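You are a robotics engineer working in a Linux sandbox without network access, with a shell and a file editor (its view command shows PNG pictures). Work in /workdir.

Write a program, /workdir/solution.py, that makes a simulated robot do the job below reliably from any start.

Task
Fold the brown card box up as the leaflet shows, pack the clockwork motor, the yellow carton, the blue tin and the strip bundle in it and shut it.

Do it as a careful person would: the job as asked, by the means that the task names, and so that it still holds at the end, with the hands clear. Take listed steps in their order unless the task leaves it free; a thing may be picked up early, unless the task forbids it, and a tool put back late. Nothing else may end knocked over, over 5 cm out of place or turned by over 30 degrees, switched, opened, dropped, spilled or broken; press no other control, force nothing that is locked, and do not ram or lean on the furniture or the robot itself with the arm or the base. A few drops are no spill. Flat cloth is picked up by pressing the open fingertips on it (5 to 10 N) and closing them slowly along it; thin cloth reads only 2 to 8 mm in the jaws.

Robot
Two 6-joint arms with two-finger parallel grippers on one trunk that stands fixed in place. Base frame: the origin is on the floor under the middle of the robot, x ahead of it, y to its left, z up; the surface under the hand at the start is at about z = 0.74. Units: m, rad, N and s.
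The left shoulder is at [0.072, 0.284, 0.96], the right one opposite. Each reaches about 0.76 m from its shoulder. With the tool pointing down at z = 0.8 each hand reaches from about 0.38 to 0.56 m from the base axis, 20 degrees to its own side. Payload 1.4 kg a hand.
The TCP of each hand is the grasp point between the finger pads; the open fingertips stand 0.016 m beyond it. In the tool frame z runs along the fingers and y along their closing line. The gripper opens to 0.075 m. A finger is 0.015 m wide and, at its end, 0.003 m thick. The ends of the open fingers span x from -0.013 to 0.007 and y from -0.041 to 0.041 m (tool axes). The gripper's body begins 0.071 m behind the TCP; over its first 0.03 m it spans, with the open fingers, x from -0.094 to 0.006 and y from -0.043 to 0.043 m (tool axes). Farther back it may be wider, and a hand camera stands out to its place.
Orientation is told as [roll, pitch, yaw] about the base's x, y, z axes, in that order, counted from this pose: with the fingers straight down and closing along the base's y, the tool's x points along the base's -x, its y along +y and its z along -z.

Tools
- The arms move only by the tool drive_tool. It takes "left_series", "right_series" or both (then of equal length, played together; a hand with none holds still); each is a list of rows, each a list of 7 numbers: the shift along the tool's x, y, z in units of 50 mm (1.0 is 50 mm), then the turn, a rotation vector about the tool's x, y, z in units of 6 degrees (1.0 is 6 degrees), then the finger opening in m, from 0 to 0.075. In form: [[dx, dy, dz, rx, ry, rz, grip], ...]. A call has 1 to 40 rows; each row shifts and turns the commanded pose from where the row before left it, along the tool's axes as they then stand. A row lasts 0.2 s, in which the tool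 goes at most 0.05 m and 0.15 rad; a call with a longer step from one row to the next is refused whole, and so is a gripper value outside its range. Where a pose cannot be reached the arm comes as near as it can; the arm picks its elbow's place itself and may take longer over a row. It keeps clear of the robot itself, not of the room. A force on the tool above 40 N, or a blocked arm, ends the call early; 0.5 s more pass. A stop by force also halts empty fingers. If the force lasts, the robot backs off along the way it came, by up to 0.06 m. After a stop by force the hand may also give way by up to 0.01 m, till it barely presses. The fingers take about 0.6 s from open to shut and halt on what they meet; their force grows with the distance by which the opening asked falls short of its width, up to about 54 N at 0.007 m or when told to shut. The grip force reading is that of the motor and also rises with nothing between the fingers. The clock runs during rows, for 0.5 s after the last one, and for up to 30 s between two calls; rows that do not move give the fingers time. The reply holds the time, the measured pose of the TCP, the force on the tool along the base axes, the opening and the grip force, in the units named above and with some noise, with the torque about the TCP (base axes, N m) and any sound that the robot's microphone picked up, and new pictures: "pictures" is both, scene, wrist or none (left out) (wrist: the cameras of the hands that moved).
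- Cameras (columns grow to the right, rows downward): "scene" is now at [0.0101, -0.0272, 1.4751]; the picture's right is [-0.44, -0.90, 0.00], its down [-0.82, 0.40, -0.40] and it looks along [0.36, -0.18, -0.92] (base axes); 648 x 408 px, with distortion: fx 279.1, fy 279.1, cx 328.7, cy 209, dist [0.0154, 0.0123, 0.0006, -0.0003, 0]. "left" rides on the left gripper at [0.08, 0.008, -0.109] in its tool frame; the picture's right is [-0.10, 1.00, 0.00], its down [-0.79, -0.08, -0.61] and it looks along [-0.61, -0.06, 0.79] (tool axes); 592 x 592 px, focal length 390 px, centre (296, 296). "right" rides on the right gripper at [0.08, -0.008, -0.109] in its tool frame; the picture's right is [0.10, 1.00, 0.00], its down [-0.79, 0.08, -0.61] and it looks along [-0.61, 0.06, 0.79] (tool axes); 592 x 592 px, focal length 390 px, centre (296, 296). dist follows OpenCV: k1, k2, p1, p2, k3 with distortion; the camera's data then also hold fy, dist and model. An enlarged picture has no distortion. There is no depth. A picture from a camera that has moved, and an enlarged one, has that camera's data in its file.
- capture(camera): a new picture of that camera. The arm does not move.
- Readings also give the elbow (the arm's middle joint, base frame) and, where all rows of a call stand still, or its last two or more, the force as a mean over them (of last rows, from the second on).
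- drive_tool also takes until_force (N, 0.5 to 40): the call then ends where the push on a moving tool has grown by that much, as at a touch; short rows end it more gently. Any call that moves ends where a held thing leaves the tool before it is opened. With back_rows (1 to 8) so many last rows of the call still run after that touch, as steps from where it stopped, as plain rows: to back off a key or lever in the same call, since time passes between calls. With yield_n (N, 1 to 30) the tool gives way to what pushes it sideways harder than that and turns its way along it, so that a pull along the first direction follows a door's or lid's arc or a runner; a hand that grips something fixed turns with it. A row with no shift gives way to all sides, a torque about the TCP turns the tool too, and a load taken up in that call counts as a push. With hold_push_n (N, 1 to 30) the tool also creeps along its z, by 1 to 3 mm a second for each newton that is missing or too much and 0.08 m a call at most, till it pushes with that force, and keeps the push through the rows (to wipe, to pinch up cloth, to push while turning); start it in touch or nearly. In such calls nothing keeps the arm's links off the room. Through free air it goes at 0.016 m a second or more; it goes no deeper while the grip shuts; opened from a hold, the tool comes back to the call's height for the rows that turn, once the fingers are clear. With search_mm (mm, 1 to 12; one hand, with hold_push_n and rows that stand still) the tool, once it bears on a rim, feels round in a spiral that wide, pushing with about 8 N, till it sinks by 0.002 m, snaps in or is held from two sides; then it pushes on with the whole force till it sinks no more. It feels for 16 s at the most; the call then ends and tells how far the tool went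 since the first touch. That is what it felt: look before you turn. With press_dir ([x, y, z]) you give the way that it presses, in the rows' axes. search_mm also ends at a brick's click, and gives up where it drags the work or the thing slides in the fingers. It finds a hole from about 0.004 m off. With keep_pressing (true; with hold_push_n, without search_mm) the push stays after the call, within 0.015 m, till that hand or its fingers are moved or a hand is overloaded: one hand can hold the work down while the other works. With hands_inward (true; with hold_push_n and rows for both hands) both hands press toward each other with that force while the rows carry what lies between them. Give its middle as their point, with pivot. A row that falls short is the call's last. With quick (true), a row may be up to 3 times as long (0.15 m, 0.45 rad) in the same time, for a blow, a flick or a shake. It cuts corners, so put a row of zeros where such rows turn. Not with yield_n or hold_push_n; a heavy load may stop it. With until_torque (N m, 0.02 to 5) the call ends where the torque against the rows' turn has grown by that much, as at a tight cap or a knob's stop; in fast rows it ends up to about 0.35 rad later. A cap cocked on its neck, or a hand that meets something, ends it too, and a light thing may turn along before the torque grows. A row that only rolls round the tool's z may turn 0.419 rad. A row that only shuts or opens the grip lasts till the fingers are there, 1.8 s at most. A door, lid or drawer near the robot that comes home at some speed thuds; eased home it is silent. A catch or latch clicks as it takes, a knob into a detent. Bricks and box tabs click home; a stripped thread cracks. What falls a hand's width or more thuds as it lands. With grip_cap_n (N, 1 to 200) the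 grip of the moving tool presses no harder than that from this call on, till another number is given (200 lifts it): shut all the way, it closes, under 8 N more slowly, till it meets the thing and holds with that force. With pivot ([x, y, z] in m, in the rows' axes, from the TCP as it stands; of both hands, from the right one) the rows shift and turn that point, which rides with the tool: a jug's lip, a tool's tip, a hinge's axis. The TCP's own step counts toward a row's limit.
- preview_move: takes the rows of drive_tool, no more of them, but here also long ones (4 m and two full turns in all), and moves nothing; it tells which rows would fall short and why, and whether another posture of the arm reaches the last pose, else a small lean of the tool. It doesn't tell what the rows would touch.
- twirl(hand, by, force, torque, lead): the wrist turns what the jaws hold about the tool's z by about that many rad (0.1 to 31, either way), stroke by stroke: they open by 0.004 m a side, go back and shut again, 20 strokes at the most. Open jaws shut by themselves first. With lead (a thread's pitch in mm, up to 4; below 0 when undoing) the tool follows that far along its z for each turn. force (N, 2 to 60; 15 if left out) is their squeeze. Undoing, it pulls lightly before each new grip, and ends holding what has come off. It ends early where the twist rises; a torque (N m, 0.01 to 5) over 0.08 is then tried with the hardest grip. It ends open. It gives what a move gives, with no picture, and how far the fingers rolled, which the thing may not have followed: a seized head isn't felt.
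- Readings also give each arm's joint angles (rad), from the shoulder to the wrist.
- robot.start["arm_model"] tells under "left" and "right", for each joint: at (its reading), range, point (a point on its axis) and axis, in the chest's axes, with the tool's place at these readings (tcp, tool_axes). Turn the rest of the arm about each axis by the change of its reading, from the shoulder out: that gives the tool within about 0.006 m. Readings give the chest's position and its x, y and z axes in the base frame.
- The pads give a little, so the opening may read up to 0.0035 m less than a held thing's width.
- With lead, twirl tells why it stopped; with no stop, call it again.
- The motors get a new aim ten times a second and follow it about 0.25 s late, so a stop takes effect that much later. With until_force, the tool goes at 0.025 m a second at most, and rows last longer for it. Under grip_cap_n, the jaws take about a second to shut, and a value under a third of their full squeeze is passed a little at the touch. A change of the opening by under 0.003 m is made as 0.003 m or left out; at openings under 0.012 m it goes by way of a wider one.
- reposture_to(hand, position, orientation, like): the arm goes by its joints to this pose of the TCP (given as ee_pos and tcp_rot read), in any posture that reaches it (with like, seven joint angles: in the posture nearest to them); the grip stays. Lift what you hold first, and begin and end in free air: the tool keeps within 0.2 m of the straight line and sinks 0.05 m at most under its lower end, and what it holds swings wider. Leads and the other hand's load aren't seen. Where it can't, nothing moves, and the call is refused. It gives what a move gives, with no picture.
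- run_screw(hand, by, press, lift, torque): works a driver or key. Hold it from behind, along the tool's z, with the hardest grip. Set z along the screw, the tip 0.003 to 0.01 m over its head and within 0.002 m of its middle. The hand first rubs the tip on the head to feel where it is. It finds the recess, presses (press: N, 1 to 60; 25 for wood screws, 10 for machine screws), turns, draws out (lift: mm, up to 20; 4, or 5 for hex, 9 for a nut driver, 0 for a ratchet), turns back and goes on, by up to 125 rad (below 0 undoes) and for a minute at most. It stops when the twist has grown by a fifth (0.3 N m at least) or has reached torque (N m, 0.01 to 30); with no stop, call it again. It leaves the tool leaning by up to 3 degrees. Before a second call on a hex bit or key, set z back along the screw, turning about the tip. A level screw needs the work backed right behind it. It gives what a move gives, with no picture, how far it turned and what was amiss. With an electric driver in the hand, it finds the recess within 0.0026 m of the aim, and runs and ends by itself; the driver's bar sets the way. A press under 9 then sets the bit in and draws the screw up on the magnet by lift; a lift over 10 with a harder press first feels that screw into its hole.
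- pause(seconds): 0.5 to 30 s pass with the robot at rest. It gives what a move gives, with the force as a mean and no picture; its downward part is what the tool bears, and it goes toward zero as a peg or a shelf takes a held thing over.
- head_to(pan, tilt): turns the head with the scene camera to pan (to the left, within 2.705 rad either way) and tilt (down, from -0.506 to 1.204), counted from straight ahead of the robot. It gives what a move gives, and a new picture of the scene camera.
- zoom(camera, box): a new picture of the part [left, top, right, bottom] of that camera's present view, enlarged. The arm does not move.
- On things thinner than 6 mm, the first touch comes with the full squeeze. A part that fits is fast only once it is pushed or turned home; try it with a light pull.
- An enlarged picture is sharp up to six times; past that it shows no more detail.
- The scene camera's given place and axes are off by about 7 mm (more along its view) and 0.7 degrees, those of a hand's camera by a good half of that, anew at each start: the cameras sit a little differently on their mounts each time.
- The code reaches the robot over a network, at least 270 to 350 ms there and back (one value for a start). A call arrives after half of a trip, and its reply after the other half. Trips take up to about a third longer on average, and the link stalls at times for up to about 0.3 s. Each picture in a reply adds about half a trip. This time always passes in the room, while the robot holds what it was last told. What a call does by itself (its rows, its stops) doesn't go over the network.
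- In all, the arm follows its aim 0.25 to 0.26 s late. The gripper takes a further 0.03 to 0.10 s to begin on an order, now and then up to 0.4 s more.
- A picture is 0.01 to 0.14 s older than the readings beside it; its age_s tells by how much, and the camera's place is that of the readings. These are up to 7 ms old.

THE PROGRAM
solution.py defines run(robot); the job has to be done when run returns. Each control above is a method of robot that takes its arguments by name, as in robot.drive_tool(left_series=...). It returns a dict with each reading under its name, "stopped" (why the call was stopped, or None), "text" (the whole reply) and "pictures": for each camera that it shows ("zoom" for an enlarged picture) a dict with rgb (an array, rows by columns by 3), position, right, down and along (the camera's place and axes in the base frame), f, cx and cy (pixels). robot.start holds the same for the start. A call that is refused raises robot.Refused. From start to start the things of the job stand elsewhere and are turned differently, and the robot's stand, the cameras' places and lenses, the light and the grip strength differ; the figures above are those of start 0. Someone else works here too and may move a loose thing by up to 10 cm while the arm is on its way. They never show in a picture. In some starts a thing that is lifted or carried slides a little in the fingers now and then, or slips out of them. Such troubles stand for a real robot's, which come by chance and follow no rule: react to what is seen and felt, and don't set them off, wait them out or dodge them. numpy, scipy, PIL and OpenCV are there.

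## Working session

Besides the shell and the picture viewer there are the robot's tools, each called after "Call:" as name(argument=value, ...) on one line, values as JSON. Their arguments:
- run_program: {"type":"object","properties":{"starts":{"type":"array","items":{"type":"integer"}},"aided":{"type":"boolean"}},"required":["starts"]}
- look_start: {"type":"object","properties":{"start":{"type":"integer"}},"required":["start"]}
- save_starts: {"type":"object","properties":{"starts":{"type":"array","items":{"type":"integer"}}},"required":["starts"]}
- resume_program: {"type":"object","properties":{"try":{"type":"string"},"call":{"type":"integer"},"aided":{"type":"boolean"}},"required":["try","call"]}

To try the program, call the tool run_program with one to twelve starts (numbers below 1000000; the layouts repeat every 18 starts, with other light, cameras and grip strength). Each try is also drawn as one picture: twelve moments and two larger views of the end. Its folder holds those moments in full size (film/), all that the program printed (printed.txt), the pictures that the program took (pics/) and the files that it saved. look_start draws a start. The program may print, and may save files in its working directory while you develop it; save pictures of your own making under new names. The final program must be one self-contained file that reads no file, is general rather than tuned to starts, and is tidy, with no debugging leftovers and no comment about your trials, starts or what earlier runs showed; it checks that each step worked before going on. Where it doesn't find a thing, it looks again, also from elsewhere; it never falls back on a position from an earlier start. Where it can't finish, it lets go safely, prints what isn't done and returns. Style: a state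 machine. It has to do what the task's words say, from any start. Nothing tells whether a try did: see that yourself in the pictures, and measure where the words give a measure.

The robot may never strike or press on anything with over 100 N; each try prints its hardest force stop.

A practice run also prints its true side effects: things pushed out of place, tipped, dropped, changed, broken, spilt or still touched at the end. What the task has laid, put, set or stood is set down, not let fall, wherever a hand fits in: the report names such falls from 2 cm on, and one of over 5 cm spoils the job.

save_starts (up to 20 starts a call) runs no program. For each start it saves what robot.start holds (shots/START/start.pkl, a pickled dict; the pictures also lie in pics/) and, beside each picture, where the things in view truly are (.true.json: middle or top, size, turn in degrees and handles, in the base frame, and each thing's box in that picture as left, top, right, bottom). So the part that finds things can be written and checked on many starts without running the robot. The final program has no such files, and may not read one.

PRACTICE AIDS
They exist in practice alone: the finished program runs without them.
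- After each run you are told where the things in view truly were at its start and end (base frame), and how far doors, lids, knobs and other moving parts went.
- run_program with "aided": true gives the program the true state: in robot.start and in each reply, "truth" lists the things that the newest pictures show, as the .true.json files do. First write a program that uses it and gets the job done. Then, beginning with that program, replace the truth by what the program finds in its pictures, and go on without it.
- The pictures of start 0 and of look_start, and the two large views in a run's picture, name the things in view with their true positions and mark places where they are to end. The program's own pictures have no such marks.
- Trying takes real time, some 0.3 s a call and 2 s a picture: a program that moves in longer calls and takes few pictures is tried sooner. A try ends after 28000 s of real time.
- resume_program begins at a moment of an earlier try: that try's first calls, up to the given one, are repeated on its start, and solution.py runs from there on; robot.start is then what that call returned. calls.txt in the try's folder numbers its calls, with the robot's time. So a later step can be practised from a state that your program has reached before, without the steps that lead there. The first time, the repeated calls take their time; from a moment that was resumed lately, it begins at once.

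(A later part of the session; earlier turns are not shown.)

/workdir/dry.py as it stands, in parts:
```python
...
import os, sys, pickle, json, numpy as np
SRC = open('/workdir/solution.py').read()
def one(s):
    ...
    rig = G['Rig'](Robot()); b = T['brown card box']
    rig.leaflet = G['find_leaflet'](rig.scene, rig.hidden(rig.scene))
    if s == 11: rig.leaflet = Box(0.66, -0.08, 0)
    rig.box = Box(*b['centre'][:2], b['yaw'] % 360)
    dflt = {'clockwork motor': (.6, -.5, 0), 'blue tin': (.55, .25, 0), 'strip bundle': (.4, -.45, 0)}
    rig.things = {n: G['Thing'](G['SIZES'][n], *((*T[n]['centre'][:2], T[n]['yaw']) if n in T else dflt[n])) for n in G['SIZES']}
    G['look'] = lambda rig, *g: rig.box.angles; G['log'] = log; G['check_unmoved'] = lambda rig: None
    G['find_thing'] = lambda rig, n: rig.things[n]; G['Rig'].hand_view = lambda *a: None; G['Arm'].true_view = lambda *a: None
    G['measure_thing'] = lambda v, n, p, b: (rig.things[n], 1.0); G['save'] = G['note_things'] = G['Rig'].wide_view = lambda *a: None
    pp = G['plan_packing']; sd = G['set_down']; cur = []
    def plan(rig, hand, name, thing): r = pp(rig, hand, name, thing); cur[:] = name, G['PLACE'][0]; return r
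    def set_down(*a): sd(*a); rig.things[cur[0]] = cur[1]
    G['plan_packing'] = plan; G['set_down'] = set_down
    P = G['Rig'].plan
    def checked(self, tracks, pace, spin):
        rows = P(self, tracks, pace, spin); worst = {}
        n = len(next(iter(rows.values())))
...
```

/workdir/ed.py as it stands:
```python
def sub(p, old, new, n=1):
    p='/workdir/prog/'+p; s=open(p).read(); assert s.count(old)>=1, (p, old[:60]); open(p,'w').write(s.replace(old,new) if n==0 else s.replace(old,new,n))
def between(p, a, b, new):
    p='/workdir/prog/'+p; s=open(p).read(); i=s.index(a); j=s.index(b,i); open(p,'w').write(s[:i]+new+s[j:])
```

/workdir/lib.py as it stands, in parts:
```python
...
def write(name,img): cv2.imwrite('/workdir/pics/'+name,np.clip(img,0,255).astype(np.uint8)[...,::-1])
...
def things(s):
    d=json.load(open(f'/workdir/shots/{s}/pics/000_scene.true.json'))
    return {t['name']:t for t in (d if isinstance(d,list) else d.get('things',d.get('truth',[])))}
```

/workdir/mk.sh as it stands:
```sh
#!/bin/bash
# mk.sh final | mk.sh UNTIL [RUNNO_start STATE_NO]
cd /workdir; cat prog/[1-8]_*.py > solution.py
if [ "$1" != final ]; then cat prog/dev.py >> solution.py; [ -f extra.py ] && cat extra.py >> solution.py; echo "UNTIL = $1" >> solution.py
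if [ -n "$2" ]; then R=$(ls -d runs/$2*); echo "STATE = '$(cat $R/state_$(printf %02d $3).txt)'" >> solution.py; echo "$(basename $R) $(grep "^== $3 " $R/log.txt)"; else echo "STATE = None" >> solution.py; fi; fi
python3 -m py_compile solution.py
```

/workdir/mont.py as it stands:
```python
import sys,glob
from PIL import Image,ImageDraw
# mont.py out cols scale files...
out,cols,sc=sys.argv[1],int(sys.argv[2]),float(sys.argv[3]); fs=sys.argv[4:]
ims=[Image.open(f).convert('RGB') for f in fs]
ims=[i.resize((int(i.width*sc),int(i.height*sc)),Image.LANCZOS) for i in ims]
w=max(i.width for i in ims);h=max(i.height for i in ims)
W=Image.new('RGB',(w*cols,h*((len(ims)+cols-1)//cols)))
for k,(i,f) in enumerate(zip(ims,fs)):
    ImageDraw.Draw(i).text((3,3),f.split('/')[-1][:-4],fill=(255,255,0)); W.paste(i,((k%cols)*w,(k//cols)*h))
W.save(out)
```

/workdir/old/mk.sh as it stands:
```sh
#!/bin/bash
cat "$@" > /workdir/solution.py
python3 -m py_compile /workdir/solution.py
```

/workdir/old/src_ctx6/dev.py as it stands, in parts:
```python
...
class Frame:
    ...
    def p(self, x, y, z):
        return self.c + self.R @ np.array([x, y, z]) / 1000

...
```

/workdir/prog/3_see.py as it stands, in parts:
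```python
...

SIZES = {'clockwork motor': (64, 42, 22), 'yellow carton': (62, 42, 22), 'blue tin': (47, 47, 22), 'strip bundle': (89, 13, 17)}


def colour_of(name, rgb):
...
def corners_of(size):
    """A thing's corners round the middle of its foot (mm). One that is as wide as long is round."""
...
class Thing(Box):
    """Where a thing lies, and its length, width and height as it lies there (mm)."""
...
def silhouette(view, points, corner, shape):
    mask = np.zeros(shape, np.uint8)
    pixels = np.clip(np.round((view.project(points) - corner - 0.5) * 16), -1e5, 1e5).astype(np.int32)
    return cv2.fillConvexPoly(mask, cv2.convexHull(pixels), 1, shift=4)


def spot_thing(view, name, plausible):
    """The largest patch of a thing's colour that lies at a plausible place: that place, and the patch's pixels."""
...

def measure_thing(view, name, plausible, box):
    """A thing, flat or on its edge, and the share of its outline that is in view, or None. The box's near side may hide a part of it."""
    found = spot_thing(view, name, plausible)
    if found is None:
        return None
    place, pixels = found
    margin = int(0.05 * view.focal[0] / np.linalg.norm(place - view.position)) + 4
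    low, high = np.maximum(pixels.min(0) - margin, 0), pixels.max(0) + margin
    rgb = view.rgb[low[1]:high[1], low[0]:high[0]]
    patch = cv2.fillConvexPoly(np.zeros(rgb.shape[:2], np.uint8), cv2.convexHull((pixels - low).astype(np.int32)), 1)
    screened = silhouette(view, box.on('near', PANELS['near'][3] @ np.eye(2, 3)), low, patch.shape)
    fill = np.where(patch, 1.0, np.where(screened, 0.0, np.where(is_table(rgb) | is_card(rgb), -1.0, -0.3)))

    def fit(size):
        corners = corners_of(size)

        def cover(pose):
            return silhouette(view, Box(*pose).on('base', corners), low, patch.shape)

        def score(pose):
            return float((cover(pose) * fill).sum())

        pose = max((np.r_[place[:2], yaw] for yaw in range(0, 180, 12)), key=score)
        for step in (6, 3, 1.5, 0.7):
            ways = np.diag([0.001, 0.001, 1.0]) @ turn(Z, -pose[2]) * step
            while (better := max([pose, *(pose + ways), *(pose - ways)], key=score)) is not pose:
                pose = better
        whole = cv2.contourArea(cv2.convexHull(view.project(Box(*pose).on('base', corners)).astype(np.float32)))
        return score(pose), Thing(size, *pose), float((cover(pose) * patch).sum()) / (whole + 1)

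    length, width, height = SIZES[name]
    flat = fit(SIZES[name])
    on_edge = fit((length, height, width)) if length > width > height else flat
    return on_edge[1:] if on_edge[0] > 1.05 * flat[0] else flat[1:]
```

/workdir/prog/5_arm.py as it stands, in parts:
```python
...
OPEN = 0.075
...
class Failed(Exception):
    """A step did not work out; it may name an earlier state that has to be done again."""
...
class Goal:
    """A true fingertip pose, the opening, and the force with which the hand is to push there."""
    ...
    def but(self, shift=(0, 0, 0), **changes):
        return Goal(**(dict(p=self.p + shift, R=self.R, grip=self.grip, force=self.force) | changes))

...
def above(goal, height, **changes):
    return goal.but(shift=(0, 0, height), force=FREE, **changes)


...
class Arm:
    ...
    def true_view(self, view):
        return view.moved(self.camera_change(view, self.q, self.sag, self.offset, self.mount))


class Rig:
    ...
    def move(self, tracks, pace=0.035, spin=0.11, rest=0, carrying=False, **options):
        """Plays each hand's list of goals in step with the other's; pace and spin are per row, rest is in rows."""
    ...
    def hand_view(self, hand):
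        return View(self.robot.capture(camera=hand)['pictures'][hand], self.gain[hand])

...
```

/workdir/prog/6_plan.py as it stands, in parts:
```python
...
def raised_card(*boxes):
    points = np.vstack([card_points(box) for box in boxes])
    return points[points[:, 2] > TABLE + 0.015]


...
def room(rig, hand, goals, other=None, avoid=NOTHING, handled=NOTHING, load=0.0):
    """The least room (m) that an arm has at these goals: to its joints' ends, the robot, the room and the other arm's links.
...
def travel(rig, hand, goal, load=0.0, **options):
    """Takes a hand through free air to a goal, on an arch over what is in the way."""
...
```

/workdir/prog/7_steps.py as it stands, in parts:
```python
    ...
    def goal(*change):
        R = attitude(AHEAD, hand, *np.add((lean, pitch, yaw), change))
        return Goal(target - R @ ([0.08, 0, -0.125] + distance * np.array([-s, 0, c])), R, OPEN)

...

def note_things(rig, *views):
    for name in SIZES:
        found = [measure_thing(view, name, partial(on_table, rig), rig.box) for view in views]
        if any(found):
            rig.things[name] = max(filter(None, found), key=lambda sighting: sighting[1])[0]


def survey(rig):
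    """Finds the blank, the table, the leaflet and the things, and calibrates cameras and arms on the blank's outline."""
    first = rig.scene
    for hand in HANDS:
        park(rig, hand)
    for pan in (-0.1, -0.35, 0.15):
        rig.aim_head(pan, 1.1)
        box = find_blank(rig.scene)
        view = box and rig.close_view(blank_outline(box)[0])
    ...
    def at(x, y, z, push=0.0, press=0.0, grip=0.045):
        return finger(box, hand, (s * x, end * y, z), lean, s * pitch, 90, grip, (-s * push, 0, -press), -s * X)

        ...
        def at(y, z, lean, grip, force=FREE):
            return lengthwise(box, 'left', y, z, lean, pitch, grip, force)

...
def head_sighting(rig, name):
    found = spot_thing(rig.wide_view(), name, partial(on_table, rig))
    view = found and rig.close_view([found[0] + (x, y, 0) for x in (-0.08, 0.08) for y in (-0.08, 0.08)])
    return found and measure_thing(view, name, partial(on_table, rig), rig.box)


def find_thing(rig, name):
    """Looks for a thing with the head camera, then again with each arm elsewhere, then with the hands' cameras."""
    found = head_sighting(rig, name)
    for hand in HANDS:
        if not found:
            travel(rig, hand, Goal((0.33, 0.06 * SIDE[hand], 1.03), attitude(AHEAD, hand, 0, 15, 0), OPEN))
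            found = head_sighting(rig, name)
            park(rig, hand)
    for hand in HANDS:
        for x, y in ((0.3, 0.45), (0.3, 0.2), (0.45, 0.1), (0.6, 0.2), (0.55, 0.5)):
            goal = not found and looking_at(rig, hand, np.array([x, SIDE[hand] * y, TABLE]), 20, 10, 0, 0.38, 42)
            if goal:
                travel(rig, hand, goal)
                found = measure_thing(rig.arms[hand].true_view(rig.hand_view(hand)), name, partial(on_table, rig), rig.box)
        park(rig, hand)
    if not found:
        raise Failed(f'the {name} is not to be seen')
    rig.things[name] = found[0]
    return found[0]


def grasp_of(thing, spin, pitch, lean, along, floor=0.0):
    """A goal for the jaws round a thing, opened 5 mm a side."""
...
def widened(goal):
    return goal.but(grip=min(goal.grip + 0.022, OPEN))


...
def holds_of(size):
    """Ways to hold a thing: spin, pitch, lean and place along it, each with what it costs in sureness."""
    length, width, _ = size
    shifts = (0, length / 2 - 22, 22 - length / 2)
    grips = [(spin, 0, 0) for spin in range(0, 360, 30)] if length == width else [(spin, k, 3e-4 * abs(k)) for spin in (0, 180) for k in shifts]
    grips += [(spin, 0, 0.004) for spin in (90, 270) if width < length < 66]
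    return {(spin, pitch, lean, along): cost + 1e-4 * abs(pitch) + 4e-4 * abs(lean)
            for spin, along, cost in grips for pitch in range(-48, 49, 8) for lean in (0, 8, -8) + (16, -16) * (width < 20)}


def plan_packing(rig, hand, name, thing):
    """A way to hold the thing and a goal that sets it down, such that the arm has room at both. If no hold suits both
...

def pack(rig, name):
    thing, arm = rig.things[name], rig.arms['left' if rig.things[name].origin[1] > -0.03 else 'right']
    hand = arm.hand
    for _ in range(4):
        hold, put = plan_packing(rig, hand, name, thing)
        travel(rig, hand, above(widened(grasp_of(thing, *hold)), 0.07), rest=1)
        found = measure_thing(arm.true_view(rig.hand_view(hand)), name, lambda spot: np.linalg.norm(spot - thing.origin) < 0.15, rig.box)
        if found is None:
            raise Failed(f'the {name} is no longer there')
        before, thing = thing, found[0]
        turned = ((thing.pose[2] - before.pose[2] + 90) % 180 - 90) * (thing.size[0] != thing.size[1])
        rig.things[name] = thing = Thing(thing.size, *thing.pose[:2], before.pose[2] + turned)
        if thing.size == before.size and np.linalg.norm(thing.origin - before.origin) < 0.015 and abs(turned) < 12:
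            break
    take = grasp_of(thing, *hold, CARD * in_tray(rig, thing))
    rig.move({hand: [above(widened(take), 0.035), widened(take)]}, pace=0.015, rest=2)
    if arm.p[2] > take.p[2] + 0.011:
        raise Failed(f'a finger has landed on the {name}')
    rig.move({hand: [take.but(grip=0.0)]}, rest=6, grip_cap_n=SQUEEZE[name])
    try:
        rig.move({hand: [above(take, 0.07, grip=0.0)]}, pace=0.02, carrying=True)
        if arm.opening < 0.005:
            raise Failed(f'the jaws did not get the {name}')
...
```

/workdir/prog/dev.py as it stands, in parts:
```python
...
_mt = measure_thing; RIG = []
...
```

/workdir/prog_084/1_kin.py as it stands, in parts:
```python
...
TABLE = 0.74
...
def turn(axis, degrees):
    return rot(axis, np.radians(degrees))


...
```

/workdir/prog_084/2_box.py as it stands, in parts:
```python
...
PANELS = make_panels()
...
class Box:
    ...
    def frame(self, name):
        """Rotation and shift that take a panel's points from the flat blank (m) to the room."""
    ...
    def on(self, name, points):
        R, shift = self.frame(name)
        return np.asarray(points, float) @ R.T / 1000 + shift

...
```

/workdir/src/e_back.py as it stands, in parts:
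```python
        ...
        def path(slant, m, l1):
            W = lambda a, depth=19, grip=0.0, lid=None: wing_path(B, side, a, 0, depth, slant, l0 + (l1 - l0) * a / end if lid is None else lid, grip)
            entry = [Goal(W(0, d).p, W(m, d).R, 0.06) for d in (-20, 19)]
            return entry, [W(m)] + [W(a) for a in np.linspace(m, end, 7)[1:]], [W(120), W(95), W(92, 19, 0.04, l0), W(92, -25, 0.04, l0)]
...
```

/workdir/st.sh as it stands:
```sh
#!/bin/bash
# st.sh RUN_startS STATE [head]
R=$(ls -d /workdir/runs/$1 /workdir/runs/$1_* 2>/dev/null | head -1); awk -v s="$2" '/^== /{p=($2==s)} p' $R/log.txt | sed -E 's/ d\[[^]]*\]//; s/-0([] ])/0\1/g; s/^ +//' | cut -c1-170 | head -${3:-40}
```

View /tmp/m.png

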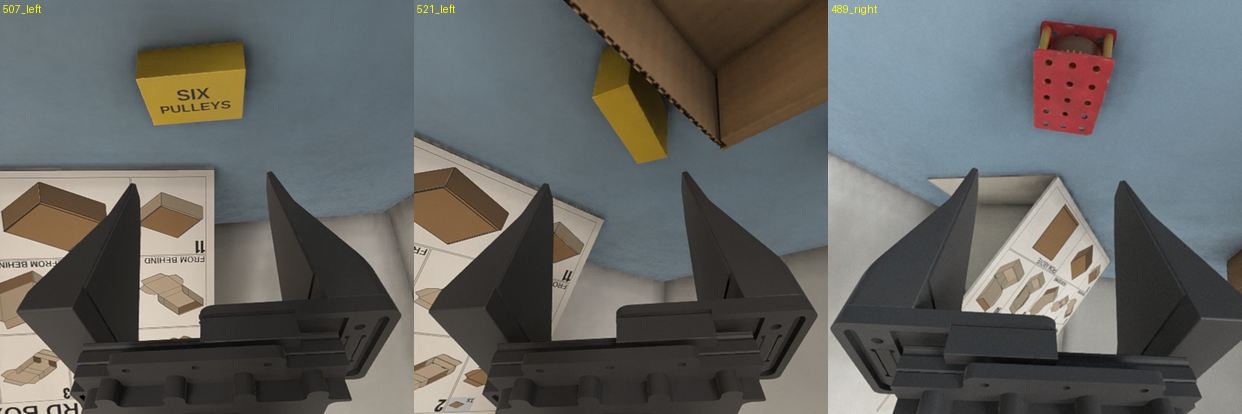

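```bash
cd /workdir && cat > /tmp/e.py <<'EOF'
import sys; sys.path.insert(0,'/workdir')
from ed import *
f='3_see.py'
between(f, 'def measure_thing(', '    found = spot_thing(view, name, plausible)', '''def screens(box, eye, place):
    """The corners of the box's panels that have the eye on one side and the place on the other."""
    for name, panel in PANELS.items():
        R, shift = box.frame(name)
        if np.prod(([eye, place] - shift) @ R[:, 2]) < 0:
            yield box.on(name, panel[3] @ np.eye(2, 3))


def measure_thing(view, name, sizes, plausible, box):
    """A thing, with the one of the sizes that suits best, and the share of its outline that is in view; or None."""
''')
sub(f, "    screened = silhouette(view, box.on('near', PANELS['near'][3] @ np.eye(2, 3)), low, patch.shape)\n",
 "    screened = np.any([silhouette(view, corners, low, patch.shape) for corners in screens(box, view.position, place)], 0)\n")
s=open('prog/'+f).read(); i=s.index("    length, width, height = SIZES[name]\n    flat =")
open('prog/'+f,'w').write(s[:i]+"    return max(map(fit, sizes), key=lambda result: result[0])[1:]\n\n\n")
f='7_steps.py'
between(f, 'def note_things(', 'def survey(', '''def sighting(rig, view, name):
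    """A thing seen from afar, taken to lie as it did when last seen."""
    size = rig.things[name].size if name in rig.things else SIZES[name]
    return measure_thing(view, name, [size], partial(on_table, rig), rig.box)


def note_things(rig, *views):
    for name in SIZES:
        found = [sighting(rig, view, name) for view in views]
        if any(found):
            rig.things[name] = max(filter(None, found), key=lambda result: result[1])[0]


''')
sub(f, "return found and measure_thing(view, name, partial(on_table, rig), rig.box)", "return found and sighting(rig, view, name)")
sub(f, "found = measure_thing(rig.arms[hand].true_view(rig.hand_view(hand)), name, partial(on_table, rig), rig.box)", "found = sighting(rig, rig.arms[hand].true_view(rig.hand_view(hand)), name)")
between(f, "def pack(rig, name):", "    take = grasp_of(thing", '''def close_look(rig, hand, name):
    """Measures a thing with the camera of the hand over it, which also shows whether it has tipped on to its edge."""
    before, (length, width, height) = rig.things[name], SIZES[name]
    sizes = [SIZES[name]] + [(length, height, width)] * (length > width > height)
    view = rig.arms[hand].true_view(rig.hand_view(hand))
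    found = measure_thing(view, name, sizes, lambda spot: np.linalg.norm(spot - before.origin) < 0.15, rig.box)
    if found is None:
        raise Failed(f'the {name} is no longer there')
    x, y, yaw = found[0].pose
    turned = ((yaw - before.pose[2] + 90) % 180 - 90) * (length != width)
    rig.things[name] = thing = Thing(found[0].size, x, y, before.pose[2] + turned)
    return thing, thing.size == before.size and np.linalg.norm(thing.origin - before.origin) < 0.015 and abs(turned) < 12


def pack(rig, name):
    thing, arm = rig.things[name], rig.arms['left' if rig.things[name].origin[1] > -0.03 else 'right']
    hand = arm.hand
    for _ in range(4):
        hold, put = plan_packing(rig, hand, name, thing)
        travel(rig, hand, above(widened(grasp_of(thing, *hold)), 0.07), rest=1)
        thing, as_expected = close_look(rig, hand, name)
        if as_expected:
            break
''')
f='dev.py'
sub(f, "def measure_thing(view, name, plausible, box):\n    r = _mt(view, name, plausible, box)", "def measure_thing(view, name, sizes, plausible, box):\n    r = _mt(view, name, sizes, plausible, box)")
sub('../dry.py', "lambda v, n, p, b:", "lambda v, n, z, p, b:")
EOF
python3 /tmp/e.py && ./mk.sh 99 084_start86 19
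```

```text
084_start86 == 19 pack the yellow carton call 450 t1076
```

Call:
resume_program(try="084_start86", call=450, aided=true)

```text
start 86: the program ran to its end; ended at 1280 s after 89 calls; force stops 0; side effects: none; picture: runs/087_start86/film.png
truly, at the start (base frame, m): brown card box middle [0.501, -0.092, 0.741], turned 151.0 degrees; clockwork motor middle [0.66, -0.449, 0.751], turned 59.0 degrees; brown card box inside top [0.5, -0.093, 0.743], turned 151.0 degrees; yellow carton middle [0.641, 0.14, 0.751], turned 89.0 degrees; blue tin middle [0.492, 0.21, 0.751], turned -102.0 degrees; strip bundle middle [0.483, -0.524, 0.748], turned 1.0 degrees; brown card box right lid wing middle [0.301, -0.228, 0.741], turned to 0.0 degrees (shut 90.0, open 0.0); brown card box right side middle [0.397, -0.033, 0.741], turned to 0.0 degrees (shut 90.0, open 0.0); brown card box lid middle [0.397, -0.278, 0.741], turned to 0.0 degrees (shut 90.0, open 0.0); brown card box right back ear middle [0.345, -0.127, 0.741], turned to 0.0 degrees (shut 90.0, open 0.0); brown card box lid flap middle [0.348, -0.364, 0.741], turned to 0.0 degrees (shut 90.0, open 0.0); brown card box right front ear middle [0.45, 0.06, 0.741], turned to -0.0 degrees (shut 90.0, open 0.0); brown card box back wall middle [0.448, -0.187, 0.741], turned to -0.0 degrees (shut 90.0, open 0.0); brown card box left lid wing middle [0.489, -0.334, 0.741], turned to 0.0 degrees (shut 90.0, open 0.0); brown card box left back ear middle [0.552, -0.244, 0.741], turned to 0.0 degrees (shut 90.0, open 0.0); brown card box front wall middle [0.555, 0.004, 0.741], turned to -0.0 degrees (shut 90.0, open 0.0)
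truly, at the end (base frame, m): brown card box middle [0.438, 0.047, 0.741], turned 169.0 degrees; blue tin middle [0.409, 0.086, 0.754], turned -176.0 degrees; brown card box wall top middle [0.453, 0.124, 0.797], turned to 86.9 degrees (shut 90.0, open 0.0); brown card box front wall middle [0.454, 0.127, 0.769], turned to 89.5 degrees (shut 90.0, open 0.0); brown card box inner wall middle [0.452, 0.12, 0.77], turned to 92.4 degrees (shut 90.0, open 0.0); brown card box lid flap middle [0.451, 0.116, 0.768], turned to 85.6 degrees (shut 90.0, open 0.0); brown card box right side middle [0.348, 0.065, 0.769], turned to 89.7 degrees (shut 90.0, open 0.0); brown card box right lid wing middle [0.352, 0.059, 0.772], turned to 92.0 degrees (shut 90.0, open 0.0); brown card box lid middle [0.436, 0.04, 0.794], turned to 94.2 degrees (shut 90.0, open 0.0); brown card box right back ear middle [0.362, -0.017, 0.769], turned to 90.6 degrees (shut 90.0, open 0.0); brown card box left lid wing middle [0.521, 0.026, 0.772], turned to 92.7 degrees (shut 90.0, open 0.0); brown card box left side middle [0.528, 0.029, 0.769], turned to 89.7 degrees (shut 90.0, open 0.0); brown card box back wall middle [0.422, -0.034, 0.769], turned to 87.9 degrees (shut 90.0, open 0.0)
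truly, parts that move: brown card box right lid wing turns from 90 (shut) to 0 (open) degrees: 0 at the start, 0 to 92 on the way, 92 at the end; brown card box right side turns from 90 (shut) to 0 (open) degrees: 0 at the start, 0 to 89.7 on the way, 89.7 at the end; brown card box lid turns from 90 (shut) to 0 (open) degrees: 0 at the start, 0 to 94.3 on the way, 94.2 at the end; brown card box right back ear turns from 90 (shut) to 0 (open) degrees: 0 at the start, 0 to 93.3 on the way, 90.6 at the end; brown card box lid flap turns from 90 (shut) to 0 (open) degrees: 0 at the start, 0 to 117.5 on the way, 85.6 at the end; brown card box right front ear turns from 90 (shut) to 0 (open) degrees: -0 at the start, -0 to 89.6 on the way, 89.6 at the end; brown card box back wall turns from 90 (shut) to 0 (open) degrees: -0 at the start, -0 to 90.6 on the way, 87.9 at the end; brown card box left lid wing turns from 90 (shut) to 0 (open) degrees: 0 at the start, 0 to 92.7 on the way, 92.7 at the end
The box is folded, packed and shut.
```

```bash
cd /workdir && ./st.sh 087_start86 19 60 | grep -vE '^s '; for k in 20 21; do ./st.sh 087_start86 $k 60 | grep -E 'pack |seen|FAIL'; done
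```

```text
== 19 pack the yellow carton call 450 t0
look 451 [432.  38. 170.] BW8 LID4 m0 | 0 0 0 LID11
seen head carton -188 -137 102 s0.94 err 0 -1 3
!pack left [641. 139.  92.] (270, -32, 0, 0) to -39 31 0 spare 10/13 room 10 0 1.9s
~ 454 l[-190 -140 79]e[-2 -3 4]F[-1 0 -1]o72.8 | 0 0 0 
seen hand carton -188 -138 99 s0.95 err 0 1 0
. 456 l[-188 -137 9]e[0 1 4]F[-1 0 -1]o72.8 | 0 0 0 
. 457 l[-189 -137 9]e[-1 1 3]F[0 0 -1]o61.1 | 0 0 0 
. 458 l[-185 -138 67]e[3 0 -8]F[1 0 2]o61.1 | 0 0 0 
~ 459 l[-39 29 89]e[0 -3 -4]F[0 0 1]o61.1 | 0 0 0 
. 460 l[-39 30 20]e[0 -1 0]F[0 0 0]o61.1 | 0 0 0 
. 461 l[-38 29 13]e[1 -2 6]F[-1 1 -3]o61.1 | 0 0 0 
. 462 l[-38 29 10]e[1 -2 2]F[0 1 -1]o72.2 | -5 -2 -1 
. 463 l[-38 30 95]e[1 -1 -3]F[0 0 1]o72.2 | -5 -2 -1 
~ 464 l[146 -236 290]e[-1 1 0]F[0 0 0]o72.2 | -5 -2 -1 
look 466 [436.  38. 168.] BW12 LID0 m0 | 0 -1 0 LID11
seen head carton -40 24 2 s1.01 err 3 0 0
== 20 pack the blue tin call 468 t1113
seen head tin -23 -181 84 s0.85 err 3 1 -6
!pack left [495. 211.  72.] (330, 0, 0, 0) to 33 -32 10 spare 9/22 room 59 1 5.7s
seen hand tin -20 -183 15 s0.95 err 1 3 -75
seen head tin 26 -37 52 s0.82 err 10 3 36
== 21 pack the strip bundle call 486 t1151
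seen head bundle -159 543 12 s0.88 err -1 2 -1
!pack right [ 482. -522.    0.] (0, -16, 0, 0) to -24 -20 30 spare 14/9 room 76 1 1.9s
seen hand bundle -159 545 13 s0.92 err -2 0 0
seen head bundle -30 -22 30 s0.78 err 11 3 0
```

```bash
cd /workdir && ./st.sh 087_start86 20 60 | grep -vE '^s ' | tail -11; ./st.sh 087_start86 21 60 | grep -vE '^s ' | tail -9; ls runs/087_start86/pics | grep png | tr '\n' ' '; ./mk.sh 20 084_start86 19
```

```text
. 474 l[-19 -182 7]e[-1 -2 4]F[0 0 -1]o75.0 | 0 -1 0 
. 475 l[-19 -181 5]e[0 -1 2]F[0 0 -1]o47.4 | 0 -1 0 
. 476 l[-15 -181 66]e[3 0 -7]F[0 0 2]o47.4 | 0 -1 0 
~ 477 l[35 -32 91]e[-1 1 0]F[0 0 0]o47.4 | 0 -1 0 
. 478 l[35 -33 17]e[0 0 -1]F[0 0 1]o47.4 | 0 -1 0 
. 479 l[35 -33 8]e[-1 0 4]F[0 0 -2]o47.4 | 0 -1 0 
. 480 l[36 -32 7]e[0 1 1]F[0 0 0]o57.3 | 0 -4 -1 
. 481 l[38 -34 92]e[2 -1 -4]F[0 0 1]o57.3 | 0 -4 -1 
~ 482 l[154 -232 290]e[-2 1 0]F[0 0 0]o57.3 | 0 -4 -1 
look 484 [438.  42. 168.] BW8 LID4 m0 | 0 0 -1 LID11
seen head tin 26 -37 52 s0.82 err 10 3 36
. 494 r[-152 542 66]e[5 -3 -8]F[0 0 2]o12.7 | 1 0 -1 
~ 495 r[-20 -17 88]e[2 2 -4]F[0 0 1]o12.7 | 1 0 -1 
. 496 r[-19 -18 17]e[3 1 -2]F[0 0 0]o12.7 | 1 0 -1 
. 497 r[-20 -17 8]e[3 2 3]F[-1 0 -2]o12.7 | 1 0 -1 
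. 498 r[-21 -19 9]e[1 0 2]F[0 0 -1]o22.6 | 1 0 -1 
. 499 r[-22 -19 98]e[1 0 1]F[0 0 0]o22.6 | 1 0 -1 
~ 500 r[4 494 291]e[-2 0 1]F[0 0 0]o22.6 | 1 0 -1 
look 502 [438.  42. 168.] BW8 LID4 m0 | 0 0 -1 LID11
seen head bundle -30 -22 30 s0.78 err 11 3 0
506_zoom.png 507_zoom.png 508_scene.png 509_zoom.png 511_left.png 522_zoom.png 523_scene.png 524_zoom.png 525_zoom.png 526_scene.png 527_zoom.png 529_left.png 540_zoom.png 541_scene.png 542_zoom.png 543_zoom.png 544_scene.png 545_zoom.png 547_right.png 558_zoom.png 559_scene.png 560_zoom.png 561_zoom.png 562_zoom.png 563_zoom.png 566_zoom.png 586_zoom.png 587_zoom.png 596_zoom.png 084_start86 == 19 pack the yellow carton call 450 t1076
```

Call:
resume_program(try="084_start86", call=464, aided=true)

```text
start 86: the program ran to its end; ended at 1160 s after 22 calls; force stops 0; side effects: none; picture: runs/088_start86/film.png
truly, at the start (base frame, m): brown card box middle [0.501, -0.092, 0.741], turned 151.0 degrees; clockwork motor middle [0.66, -0.449, 0.751], turned 59.0 degrees; brown card box inside top [0.5, -0.093, 0.743], turned 151.0 degrees; yellow carton middle [0.641, 0.14, 0.751], turned 89.0 degrees; blue tin middle [0.492, 0.21, 0.751], turned -102.0 degrees; strip bundle middle [0.483, -0.524, 0.748], turned 1.0 degrees; brown card box right lid wing middle [0.301, -0.228, 0.741], turned to 0.0 degrees (shut 90.0, open 0.0); brown card box right side middle [0.397, -0.033, 0.741], turned to 0.0 degrees (shut 90.0, open 0.0); brown card box lid middle [0.397, -0.278, 0.741], turned to 0.0 degrees (shut 90.0, open 0.0); brown card box right back ear middle [0.345, -0.127, 0.741], turned to 0.0 degrees (shut 90.0, open 0.0); brown card box lid flap middle [0.348, -0.364, 0.741],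 turned to 0.0 degrees (shut 90.0, open 0.0); brown card box right front ear middle [0.45, 0.06, 0.741], turned to -0.0 degrees (shut 90.0, open 0.0); brown card box back wall middle [0.448, -0.187, 0.741], turned to -0.0 degrees (shut 90.0, open 0.0); brown card box left lid wing middle [0.489, -0.334, 0.741], turned to 0.0 degrees (shut 90.0, open 0.0); brown card box left back ear middle [0.552, -0.244, 0.741], turned to 0.0 degrees (shut 90.0, open 0.0); brown card box front wall middle [0.555, 0.004, 0.741], turned to -0.0 degrees (shut 90.0, open 0.0)
truly, at the end (base frame, m): brown card box middle [0.431, 0.037, 0.741], turned 170.0 degrees; clockwork motor middle [0.386, 0.013, 0.754], turned -13.0 degrees; brown card box inside top [0.431, 0.036, 0.743], turned 170.0 degrees; yellow carton middle [0.461, 0.002, 0.754], turned -10.0 degrees; blue tin middle [0.492, 0.21, 0.751], turned -102.0 degrees; strip bundle middle [0.483, -0.524, 0.748], turned 1.0 degrees; brown card box lid flap middle [0.38, -0.242, 0.809], turned to 76.2 degrees (shut 90.0, open 0.0); brown card box right front ear middle [0.384, 0.126, 0.769], turned to 89.6 degrees (shut 90.0, open 0.0); brown card box wall top middle [0.445, 0.115, 0.797], turned to 86.9 degrees (shut 90.0, open 0.0); brown card box front wall middle [0.446, 0.118, 0.769], turned to 89.5 degrees (shut 90.0, open 0.0); brown card box inner wall middle [0.444, 0.111, 0.77], turned to 92.4 degrees (shut 90.0, open 0.0); brown card box right side middle [0.341, 0.054, 0.769], turned to 89.2 degrees (shut 90.0, open 0.0); brown card box right lid wing middle [0.309, -0.152, 0.787], turned to 92.0 degrees (shut 90.0, open 0.0); brown card box lid middle [0.393, -0.17, 0.766], turned to 10.7 degrees (shut 90.0, open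 0.0); brown card box left lid wing middle [0.478, -0.183, 0.787], turned to 92.7 degrees (shut 90.0, open 0.0); brown card box right back ear middle [0.356, -0.027, 0.769], turned to 93.3 degrees (shut 90.0, open 0.0)
truly, parts that move: brown card box right lid wing turns from 90 (shut) to 0 (open) degrees: 0 at the start, 0 to 92 on the way, 92 at the end; brown card box right side turns from 90 (shut) to 0 (open) degrees: 0 at the start, 0 to 89.2 on the way, 89.2 at the end; brown card box lid turns from 90 (shut) to 0 (open) degrees: 0 at the start, 0 to 10.7 on the way, 10.7 at the end; brown card box right back ear turns from 90 (shut) to 0 (open) degrees: 0 at the start, 0 to 93.3 on the way, 93.3 at the end; brown card box lid flap turns from 90 (shut) to 0 (open) degrees: 0 at the start, 0 to 76.2 on the way, 76.2 at the end; brown card box right front ear turns from 90 (shut) to 0 (open) degrees: -0 at the start, -0 to 89.6 on the way, 89.6 at the end; brown card box back wall turns from 90 (shut) to 0 (open) degrees: -0 at the start, -0 to 4.4 on the way, 4.4 at the end; brown card box left lid wing turns from 90 (shut) to 0 (open) degrees: 0 at the start, 0 to 92.7 on the way, 92.7 at the end
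```

```bash
cd /workdir && ./st.sh 088_start86 19 60 | grep -vE '^s '; python3 mont.py /tmp/m.png 3 0.7 runs/087_start86/pics/{542,560}_zoom.png $(ls runs/088_start86/pics/*_zoom.png | tail -1)
```

```text
== 19 pack the yellow carton call 450 t0
look 451 [432.  38. 170.] BW8 LID4 m0 | 0 0 0 LID11
~ 453 l[105 -3 291]e[2 0 1]F[0 0 0]o73.5 | 0 0 0 
# heard: thud
seen head carton 164 -232 34 s0.94 err 2 0 0
~ 456 l[146 -239 290]e[0 -1 0]F[0 0 0]o73.5 | 0 0 0 
pack left [312. 295.  24.] (0, -8, 0, 0) to -39 31 0 spare 10/13 room 15 4 6.1s
~ 458 l[164 -231 73]e[-2 0 0]F[0 0 0]o73.5 | 0 0 0 
seen hand carton 165 -234 34 s0.97 err 1 3 -1
. 460 l[165 -233 4]e[-1 0 0]F[0 0 0]o73.5 | 0 0 0 
. 461 l[166 -233 3]e[0 0 0]F[0 0 0]o41.8 | 0 0 0 
. 462 l[168 -233 71]e[2 0 -3]F[0 0 3]o41.8 | 0 0 0 
~ 463 l[-37 31 92]e[0 0 0]F[0 0 0]o41.8 | 0 0 0 
. 464 l[-36 33 20]e[1 2 1]F[0 0 0]o41.8 | 0 0 0 
. 465 l[-35 31 5]e[2 0 1]F[0 0 -1]o41.5 | 0 0 0 
. 466 l[-36 32 8]e[1 1 2]F[0 0 -1]o52.4 | 0 0 0 
. 467 l[-35 30 96]e[2 -1 -1]F[0 0 0]o52.4 | 0 0 0 
~ 468 l[145 -236 288]e[-1 2 -2]F[0 0 1]o52.4 | 0 0 0 
look 470 [432.  38. 170.] BW8 LID4 m0 | 0 0 0 LID11
seen head carton -39 30 0 s1.01 err 3 -1 0
```

View /tmp/m.png

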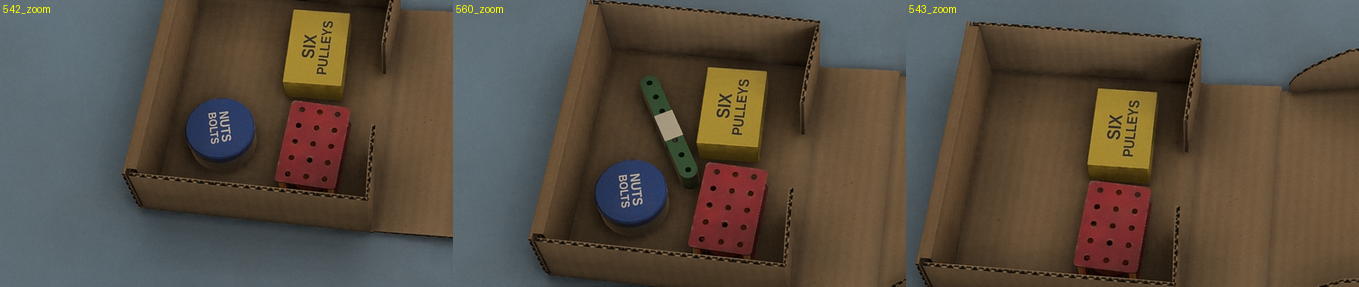

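```bash
cd /workdir && cat > /tmp/e.py <<'EOF'
import sys; sys.path.insert(0,'/workdir')
from ed import *
f='3_see.py'
sub(f, "        corners = corners_of(size)\n", "        corners = corners_of(size)\n        corners[::2, 2] = COLOURED_FROM.get(name, 0)\n")
sub(f, "'strip bundle': (89, 13, 17)}\n", "'strip bundle': (89, 13, 17)}\nCOLOURED_FROM = {'blue tin': 16, 'strip bundle': 5}\n")
EOF
python3 /tmp/e.py; cat > extra.py <<'EOF'
_sd = set_down; DONE = []
def set_down(rig, hand, goal):
    A = rig.arms[hand]; kind = 'c' if A.opening > 0.055 else 't' if A.opening > 0.045 else 'b' if A.opening < 0.018 else None
    if kind is None or kind in DONE: return _sd(rig, hand, goal)
    DONE.append(kind); B = rig.box
    if kind == 'c':
        T = Thing((62, 22, 42), 0.36, 0.25, 90); z = A.goal.R[:, 2]; x = A.goal.R[:, 0]
        opts = [grasp_of(Thing((62, 22, 42), 0.38, 0.25, yaw), 90, 0, 0, 0) for yaw in range(0, 360, 30)]
        sg = np.sign(x[2]); opts = [Goal(np.r_[g.p[:2], TABLE + 0.028], g.R @ turn(Y, sg * 58)) for g in opts]
        g = max(opts, key=lambda g: room(rig, hand, [g], avoid=raised_card(B)))
        travel(rig, hand, above(g, 0.08), load=0.035); rig.move({hand: [g]}, pace=0.015, rest=2)
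    else:
        g = Goal(B.at(25, -20, 75) if kind == 't' else B.at(0, 210, 90), goal.R if kind == 't' else A.goal.R)
        travel(rig, hand, g, load=0.035)
    rig.move({hand: [g.but(grip=OPEN)]}, rest=4, grip_cap_n=200)
    rig.move({hand: [g.but(grip=OPEN, shift=-0.06 * g.R[:, 2] + 0.03 * Z)]})
    raise Failed('staged')
EOF
./mk.sh 99 084_start86 19
```

```text
084_start86 == 19 pack the yellow carton call 450 t1076
```

Call:
resume_program(try="084_start86", call=450, aided=true)

```text
start 86: the program ran to its end; ended at 1401 s after 139 calls; force stops 0; side effects: spares tin was dropped, not set down; blue tin was let fall 6 cm into its place; picture: runs/089_start86/film.png
truly, at the start (base frame, m): brown card box middle [0.501, -0.092, 0.741], turned 151.0 degrees; clockwork motor middle [0.66, -0.449, 0.751], turned 59.0 degrees; brown card box inside top [0.5, -0.093, 0.743], turned 151.0 degrees; yellow carton middle [0.641, 0.14, 0.751], turned 89.0 degrees; blue tin middle [0.492, 0.21, 0.751], turned -102.0 degrees; strip bundle middle [0.483, -0.524, 0.748], turned 1.0 degrees; brown card box right lid wing middle [0.301, -0.228, 0.741], turned to 0.0 degrees (shut 90.0, open 0.0); brown card box right side middle [0.397, -0.033, 0.741], turned to 0.0 degrees (shut 90.0, open 0.0); brown card box lid middle [0.397, -0.278, 0.741], turned to 0.0 degrees (shut 90.0, open 0.0); brown card box right back ear middle [0.345, -0.127, 0.741], turned to 0.0 degrees (shut 90.0, open 0.0); brown card box lid flap middle [0.348, -0.364, 0.741], turned to 0.0 degrees (shut 90.0, open 0.0); brown card box right front ear middle [0.45, 0.06, 0.741], turned to -0.0 degrees (shut 90.0, open 0.0); brown card box back wall middle [0.448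, -0.187, 0.741], turned to -0.0 degrees (shut 90.0, open 0.0); brown card box left lid wing middle [0.489, -0.334, 0.741], turned to 0.0 degrees (shut 90.0, open 0.0); brown card box left back ear middle [0.552, -0.244, 0.741], turned to 0.0 degrees (shut 90.0, open 0.0); brown card box front wall middle [0.555, 0.004, 0.741], turned to -0.0 degrees (shut 90.0, open 0.0)
truly, at the end (base frame, m): brown card box middle [0.432, 0.045, 0.741], turned 170.0 degrees; clockwork motor middle [0.387, 0.02, 0.754], turned -13.0 degrees; brown card box inside top [0.432, 0.044, 0.743], turned 170.0 degrees; yellow carton middle [0.462, 0.01, 0.754], turned 171.0 degrees; blue tin middle [0.404, 0.083, 0.754], turned -147.0 degrees; brown card box wall top middle [0.446, 0.123, 0.797], turned to 86.9 degrees (shut 90.0, open 0.0); brown card box front wall middle [0.446, 0.126, 0.769], turned to 89.5 degrees (shut 90.0, open 0.0); brown card box inner wall middle [0.445, 0.119, 0.77], turned to 92.3 degrees (shut 90.0, open 0.0); brown card box lid flap middle [0.444, 0.114, 0.768], turned to 85.9 degrees (shut 90.0, open 0.0); brown card box right side middle [0.342, 0.061, 0.769], turned to 89.7 degrees (shut 90.0, open 0.0); brown card box right lid wing middle [0.346, 0.056, 0.773], turned to 92.0 degrees (shut 90.0, open 0.0); brown card box lid middle [0.431, 0.038, 0.794], turned to 94.0 degrees (shut 90.0, open 0.0); brown card box left front ear middle [0.507, 0.111, 0.769], turned to 89.6 degrees (shut 90.0, open 0.0); brown card box right back ear middle [0.357, -0.02, 0.769], turned to 91.2 degrees (shut 90.0, open 0.0); brown card box left lid wing middle [0.516, 0.026, 0.773], turned to 92.7 degrees (shut 90.0, open 0.0); brown card box left side middle [0.522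, 0.029, 0.769], turned to 89.7 degrees (shut 90.0, open 0.0)
truly, parts that move: brown card box right lid wing turns from 90 (shut) to 0 (open) degrees: 0 at the start, 0 to 92 on the way, 92 at the end; brown card box right side turns from 90 (shut) to 0 (open) degrees: 0 at the start, 0 to 89.7 on the way, 89.7 at the end; brown card box lid turns from 90 (shut) to 0 (open) degrees: 0 at the start, 0 to 94.4 on the way, 94 at the end; brown card box right back ear turns from 90 (shut) to 0 (open) degrees: 0 at the start, 0 to 93.3 on the way, 91.2 at the end; brown card box lid flap turns from 90 (shut) to 0 (open) degrees: 0 at the start, 0 to 118.8 on the way, 85.9 at the end; brown card box right front ear turns from 90 (shut) to 0 (open) degrees: -0 at the start, -0 to 89.6 on the way, 89.6 at the end; brown card box back wall turns from 90 (shut) to 0 (open) degrees: -0 at the start, -0 to 90.6 on the way, 88 at the end; brown card box left lid wing turns from 90 (shut) to 0 (open) degrees: 0 at the start, 0 to 92.7 on the way, 92.7 at the end
pack the yellow carton: staged
pack the blue tin: staged
pack the strip bundle: staged
The box is folded, packed and shut.
```

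```bash
cd /workdir && for k in 19 20 21; do ./st.sh 089_start86 $k 160 | grep -E 'pack |seen|FAIL|heard|\] ?o[1-6].*\| .*[A-Z]|[ \[][0-9]\]e|[12][0-9]\]e'; done | grep -v '[12][0-9][0-9]\]e'
```

```text
== 19 pack the yellow carton call 450 t0
seen head carton -188 -137 102 s0.94 err 0 -1 3
!pack left [641. 139.  92.] (270, -32, 0, 0) to -39 31 0 spare 10/13 room 10 0 3.6s
seen hand carton -188 -139 99 s0.95 err 0 1 -1
. 456 l[-189 -138 9]e[-1 1 4]F[-1 0 -1]o72.8 | 0 0 0 
. 457 l[-188 -138 7]e[0 1 2]F[0 0 0]o61.1 | 0 0 0 
. 461 l[91 -200 27]e[0 0 -1]F[1 0 1]o12.7 | 0 0 0 
. 462 l[90 -200 28]e[-1 0 0]F[1 0 0]o75.0 | 0 0 0 
!FAIL pack the yellow carton staged
seen head carton 91 -202 76 s0.94 err 2 0 1
pack left [378. 253.  66.] (180, -24, 0, 0) to -39 31 0 spare 10/13 room 13 7 4.4s
seen hand carton 96 -201 72 s0.68 err -3 0 -3
. 474 l[94 -201 6]e[-2 0 2]F[0 0 -1]o73.8 | 0 0 0 
. 475 l[96 -201 4]e[0 0 0]F[0 0 0]o41.5 | 0 0 0 
. 478 l[-36 30 21]e[2 -1 1]F[-1 0 -1]o41.5 | 0 0 0 
. 479 l[-34 27 7]e[5 -4 2]F[-1 1 -3]o41.5 | 0 0 0 
. 480 l[-37 29 9]e[2 -2 1]F[0 0 -1]o52.4 | 0 0 0 
seen head carton -37 26 1 s1.00 err 3 0 -1
== 20 pack the blue tin call 486 t1157
seen head tin -30 -180 144 s1.02 err 2 0 56
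!pack left [494. 210. 134.] (150, 0, 0, 0) to 33 -32 10 spare 9/20 room 33 1 5.8s
seen hand tin -29 -179 71 s1.02 err 0 -1 -17
. 492 l[-29 -183 6]e[-1 -1 3]F[0 0 -1]o75.0 | 0 0 0 
. 493 l[-28 -183 3]e[0 -1 0]F[0 0 0]o47.1 | 0 0 0 
!FAIL pack the blue tin staged
seen head tin 19 -22 154 s1.00 err 2 0 20
!pack left [417.  63. 144.] (300, -8, 0, 0) to 33 -32 60 spare 9/20 room 1 1 6.1s
seen hand tin 22 -24 178 s1.01 err -1 2 44
. 508 l[20 -22 10]e[-1 0 3]F[0 0 -1]o75.0 | 0 0 0 
. 509 l[21 -22 7]e[0 0 0]F[0 0 0]o47.1 | 0 0 0 
. 512 l[34 -34 19]e[-1 -2 1]F[0 0 0]o47.1 | 0 0 0 
. 513 l[32 -32 8]e[-3 0 3]F[0 0 -2]o47.1 | 0 -1 0 
. 514 l[33 -31 8]e[-2 1 2]F[0 0 -1]o57.0 | 0 -3 -1 
seen head tin 32 -32 48 s0.98 err 2 0 5
== 21 pack the strip bundle call 520 t1235
seen head bundle -153 542 11 s0.97 err -4 3 -1
!pack right [ 479. -521.    0.] (0, -16, 0, 0) to -30 -17 20 spare 6/7 room 76 1 1.7s
seen hand bundle -153 547 12 s0.95 err -4 -2 0
. 526 r[-153 549 8]e[-2 2 4]F[0 0 -1]o45.0 | 0 0 -1 
. 527 r[-151 548 4]e[0 1 0]F[0 0 0]o12.7 | 0 0 -1 
!FAIL pack the strip bundle staged
seen head bundle 1 199 15 s0.97 err 1 -1 0
!pack right [ 394. -156.    4.] (0, -16, 0, 0) to -30 -17 20 spare 6/8 room 42 1 1.5s
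seen hand bundle 0 198 14 s0.99 err 2 1 -2
. 542 r[1 197 6]e[-1 -1 2]F[0 0 -1]o45.6 | 0 -1 -1 
. 543 r[1 197 5]e[-1 -1 1]F[0 0 0]o16.4 | 0 -1 -1 
. 544 r[5 200 69]e[3 2 -5]F[0 0 2]o16.4 | 0 -1 -1 BW2 LID6
. 546 r[-26 -15 18]e[2 2 -2]F[0 0 0]o16.4 | 0 -1 -1 
. 547 r[-26 -13 6]e[2 3 0]F[0 0 -1]o16.4 | 0 -1 -1 
. 548 r[-28 -15 7]e[1 2 0]F[0 0 0]o22.6 | 0 -1 -1 
seen head bundle -28 -14 22 s0.95 err 4 0 1
```

```bash
cd /workdir && rm extra.py && sed -i 's/grips += \[(spin, 0, 0.004)/grips += [(spin, 0, 0.008)/' prog/7_steps.py && ./mk.sh 99 084_start86 19; sed -n '468,472p' runs/085_start86/calls.txt
```

```text
084_start86 == 19 pack the yellow carton call 450 t1076
468 1109.6 s drive_tool
469 1112.6 s drive_tool
470 1113.6 s reposture_to
471 1113.9 s zoom
472 1115.6 s capture
```

Call:
resume_program(try="085_start86", call=470, aided=true)

```text
start 86: the program ran to its end; ended at 1331 s after 93 calls; force stops 0; side effects: none; picture: runs/090_start86/film.png
truly, at the start (base frame, m): brown card box middle [0.501, -0.092, 0.741], turned 151.0 degrees; clockwork motor middle [0.66, -0.449, 0.751], turned 59.0 degrees; brown card box inside top [0.5, -0.093, 0.743], turned 151.0 degrees; yellow carton middle [0.641, 0.14, 0.751], turned 89.0 degrees; blue tin middle [0.492, 0.21, 0.751], turned -102.0 degrees; strip bundle middle [0.483, -0.524, 0.748], turned 1.0 degrees; brown card box right lid wing middle [0.301, -0.228, 0.741], turned to 0.0 degrees (shut 90.0, open 0.0); brown card box right side middle [0.397, -0.033, 0.741], turned to 0.0 degrees (shut 90.0, open 0.0); brown card box lid middle [0.397, -0.278, 0.741], turned to 0.0 degrees (shut 90.0, open 0.0); brown card box right back ear middle [0.345, -0.127, 0.741], turned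 to 0.0 degrees (shut 90.0, open 0.0); brown card box lid flap middle [0.348, -0.364, 0.741], turned to 0.0 degrees (shut 90.0, open 0.0); brown card box right front ear middle [0.45, 0.06, 0.741], turned to -0.0 degrees (shut 90.0, open 0.0); brown card box back wall middle [0.448, -0.187, 0.741], turned to -0.0 degrees (shut 90.0, open 0.0); brown card box left lid wing middle [0.489, -0.334, 0.741], turned to 0.0 degrees (shut 90.0, open 0.0); brown card box left back ear middle [0.552, -0.244, 0.741], turned to 0.0 degrees (shut 90.0, open 0.0); brown card box front wall middle [0.555, 0.004, 0.741], turned to -0.0 degrees (shut 90.0, open 0.0)
truly, at the end (base frame, m): brown card box middle [0.433, 0.046, 0.741], turned 170.0 degrees; blue tin middle [0.473, 0.069, 0.754], turned -145.0 degrees; brown card box wall top middle [0.447, 0.123, 0.797], turned to 87.0 degrees (shut 90.0, open 0.0); brown card box front wall middle [0.447, 0.127, 0.769], turned to 89.5 degrees (shut 90.0, open 0.0); brown card box inner wall middle [0.446, 0.12, 0.77], turned to 92.2 degrees (shut 90.0, open 0.0); brown card box lid flap middle [0.445, 0.115, 0.767], turned to 85.6 degrees (shut 90.0, open 0.0); brown card box right side middle [0.343, 0.061, 0.769], turned to 89.7 degrees (shut 90.0, open 0.0); brown card box right lid wing middle [0.348, 0.056, 0.772], turned to 92.0 degrees (shut 90.0, open 0.0); brown card box lid middle [0.432, 0.039, 0.793], turned to 94.3 degrees (shut 90.0, open 0.0); brown card box right back ear middle [0.359, -0.02, 0.769], turned to 91.2 degrees (shut 90.0, open 0.0); brown card box left lid wing middle [0.518, 0.027, 0.772], turned to 92.7 degrees (shut 90.0, open 0.0); brown card box left side middle [0.524, 0.031, 0.769], turned to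 89.7 degrees (shut 90.0, open 0.0); brown card box back wall middle [0.42, -0.035, 0.769], turned to 88.0 degrees (shut 90.0, open 0.0)
truly, parts that move: brown card box right lid wing turns from 90 (shut) to 0 (open) degrees: 0 at the start, 0 to 92 on the way, 92 at the end; brown card box right side turns from 90 (shut) to 0 (open) degrees: 0 at the start, 0 to 89.7 on the way, 89.7 at the end; brown card box lid turns from 90 (shut) to 0 (open) degrees: 0 at the start, 0 to 94.4 on the way, 94.3 at the end; brown card box right back ear turns from 90 (shut) to 0 (open) degrees: 0 at the start, 0 to 93.3 on the way, 91.2 at the end; brown card box lid flap turns from 90 (shut) to 0 (open) degrees: 0 at the start, 0 to 119.5 on the way, 85.6 at the end; brown card box right front ear turns from 90 (shut) to 0 (open) degrees: -0 at the start, -0 to 89.6 on the way, 89.6 at the end; brown card box back wall turns from 90 (shut) to 0 (open) degrees: -0 at the start, -0 to 90.6 on the way, 88 at the end; brown card box left lid wing turns from 90 (shut) to 0 (open) degrees: 0 at the start, 0 to 92.7 on the way, 92.7 at the end
The box is folded, packed and shut.
```

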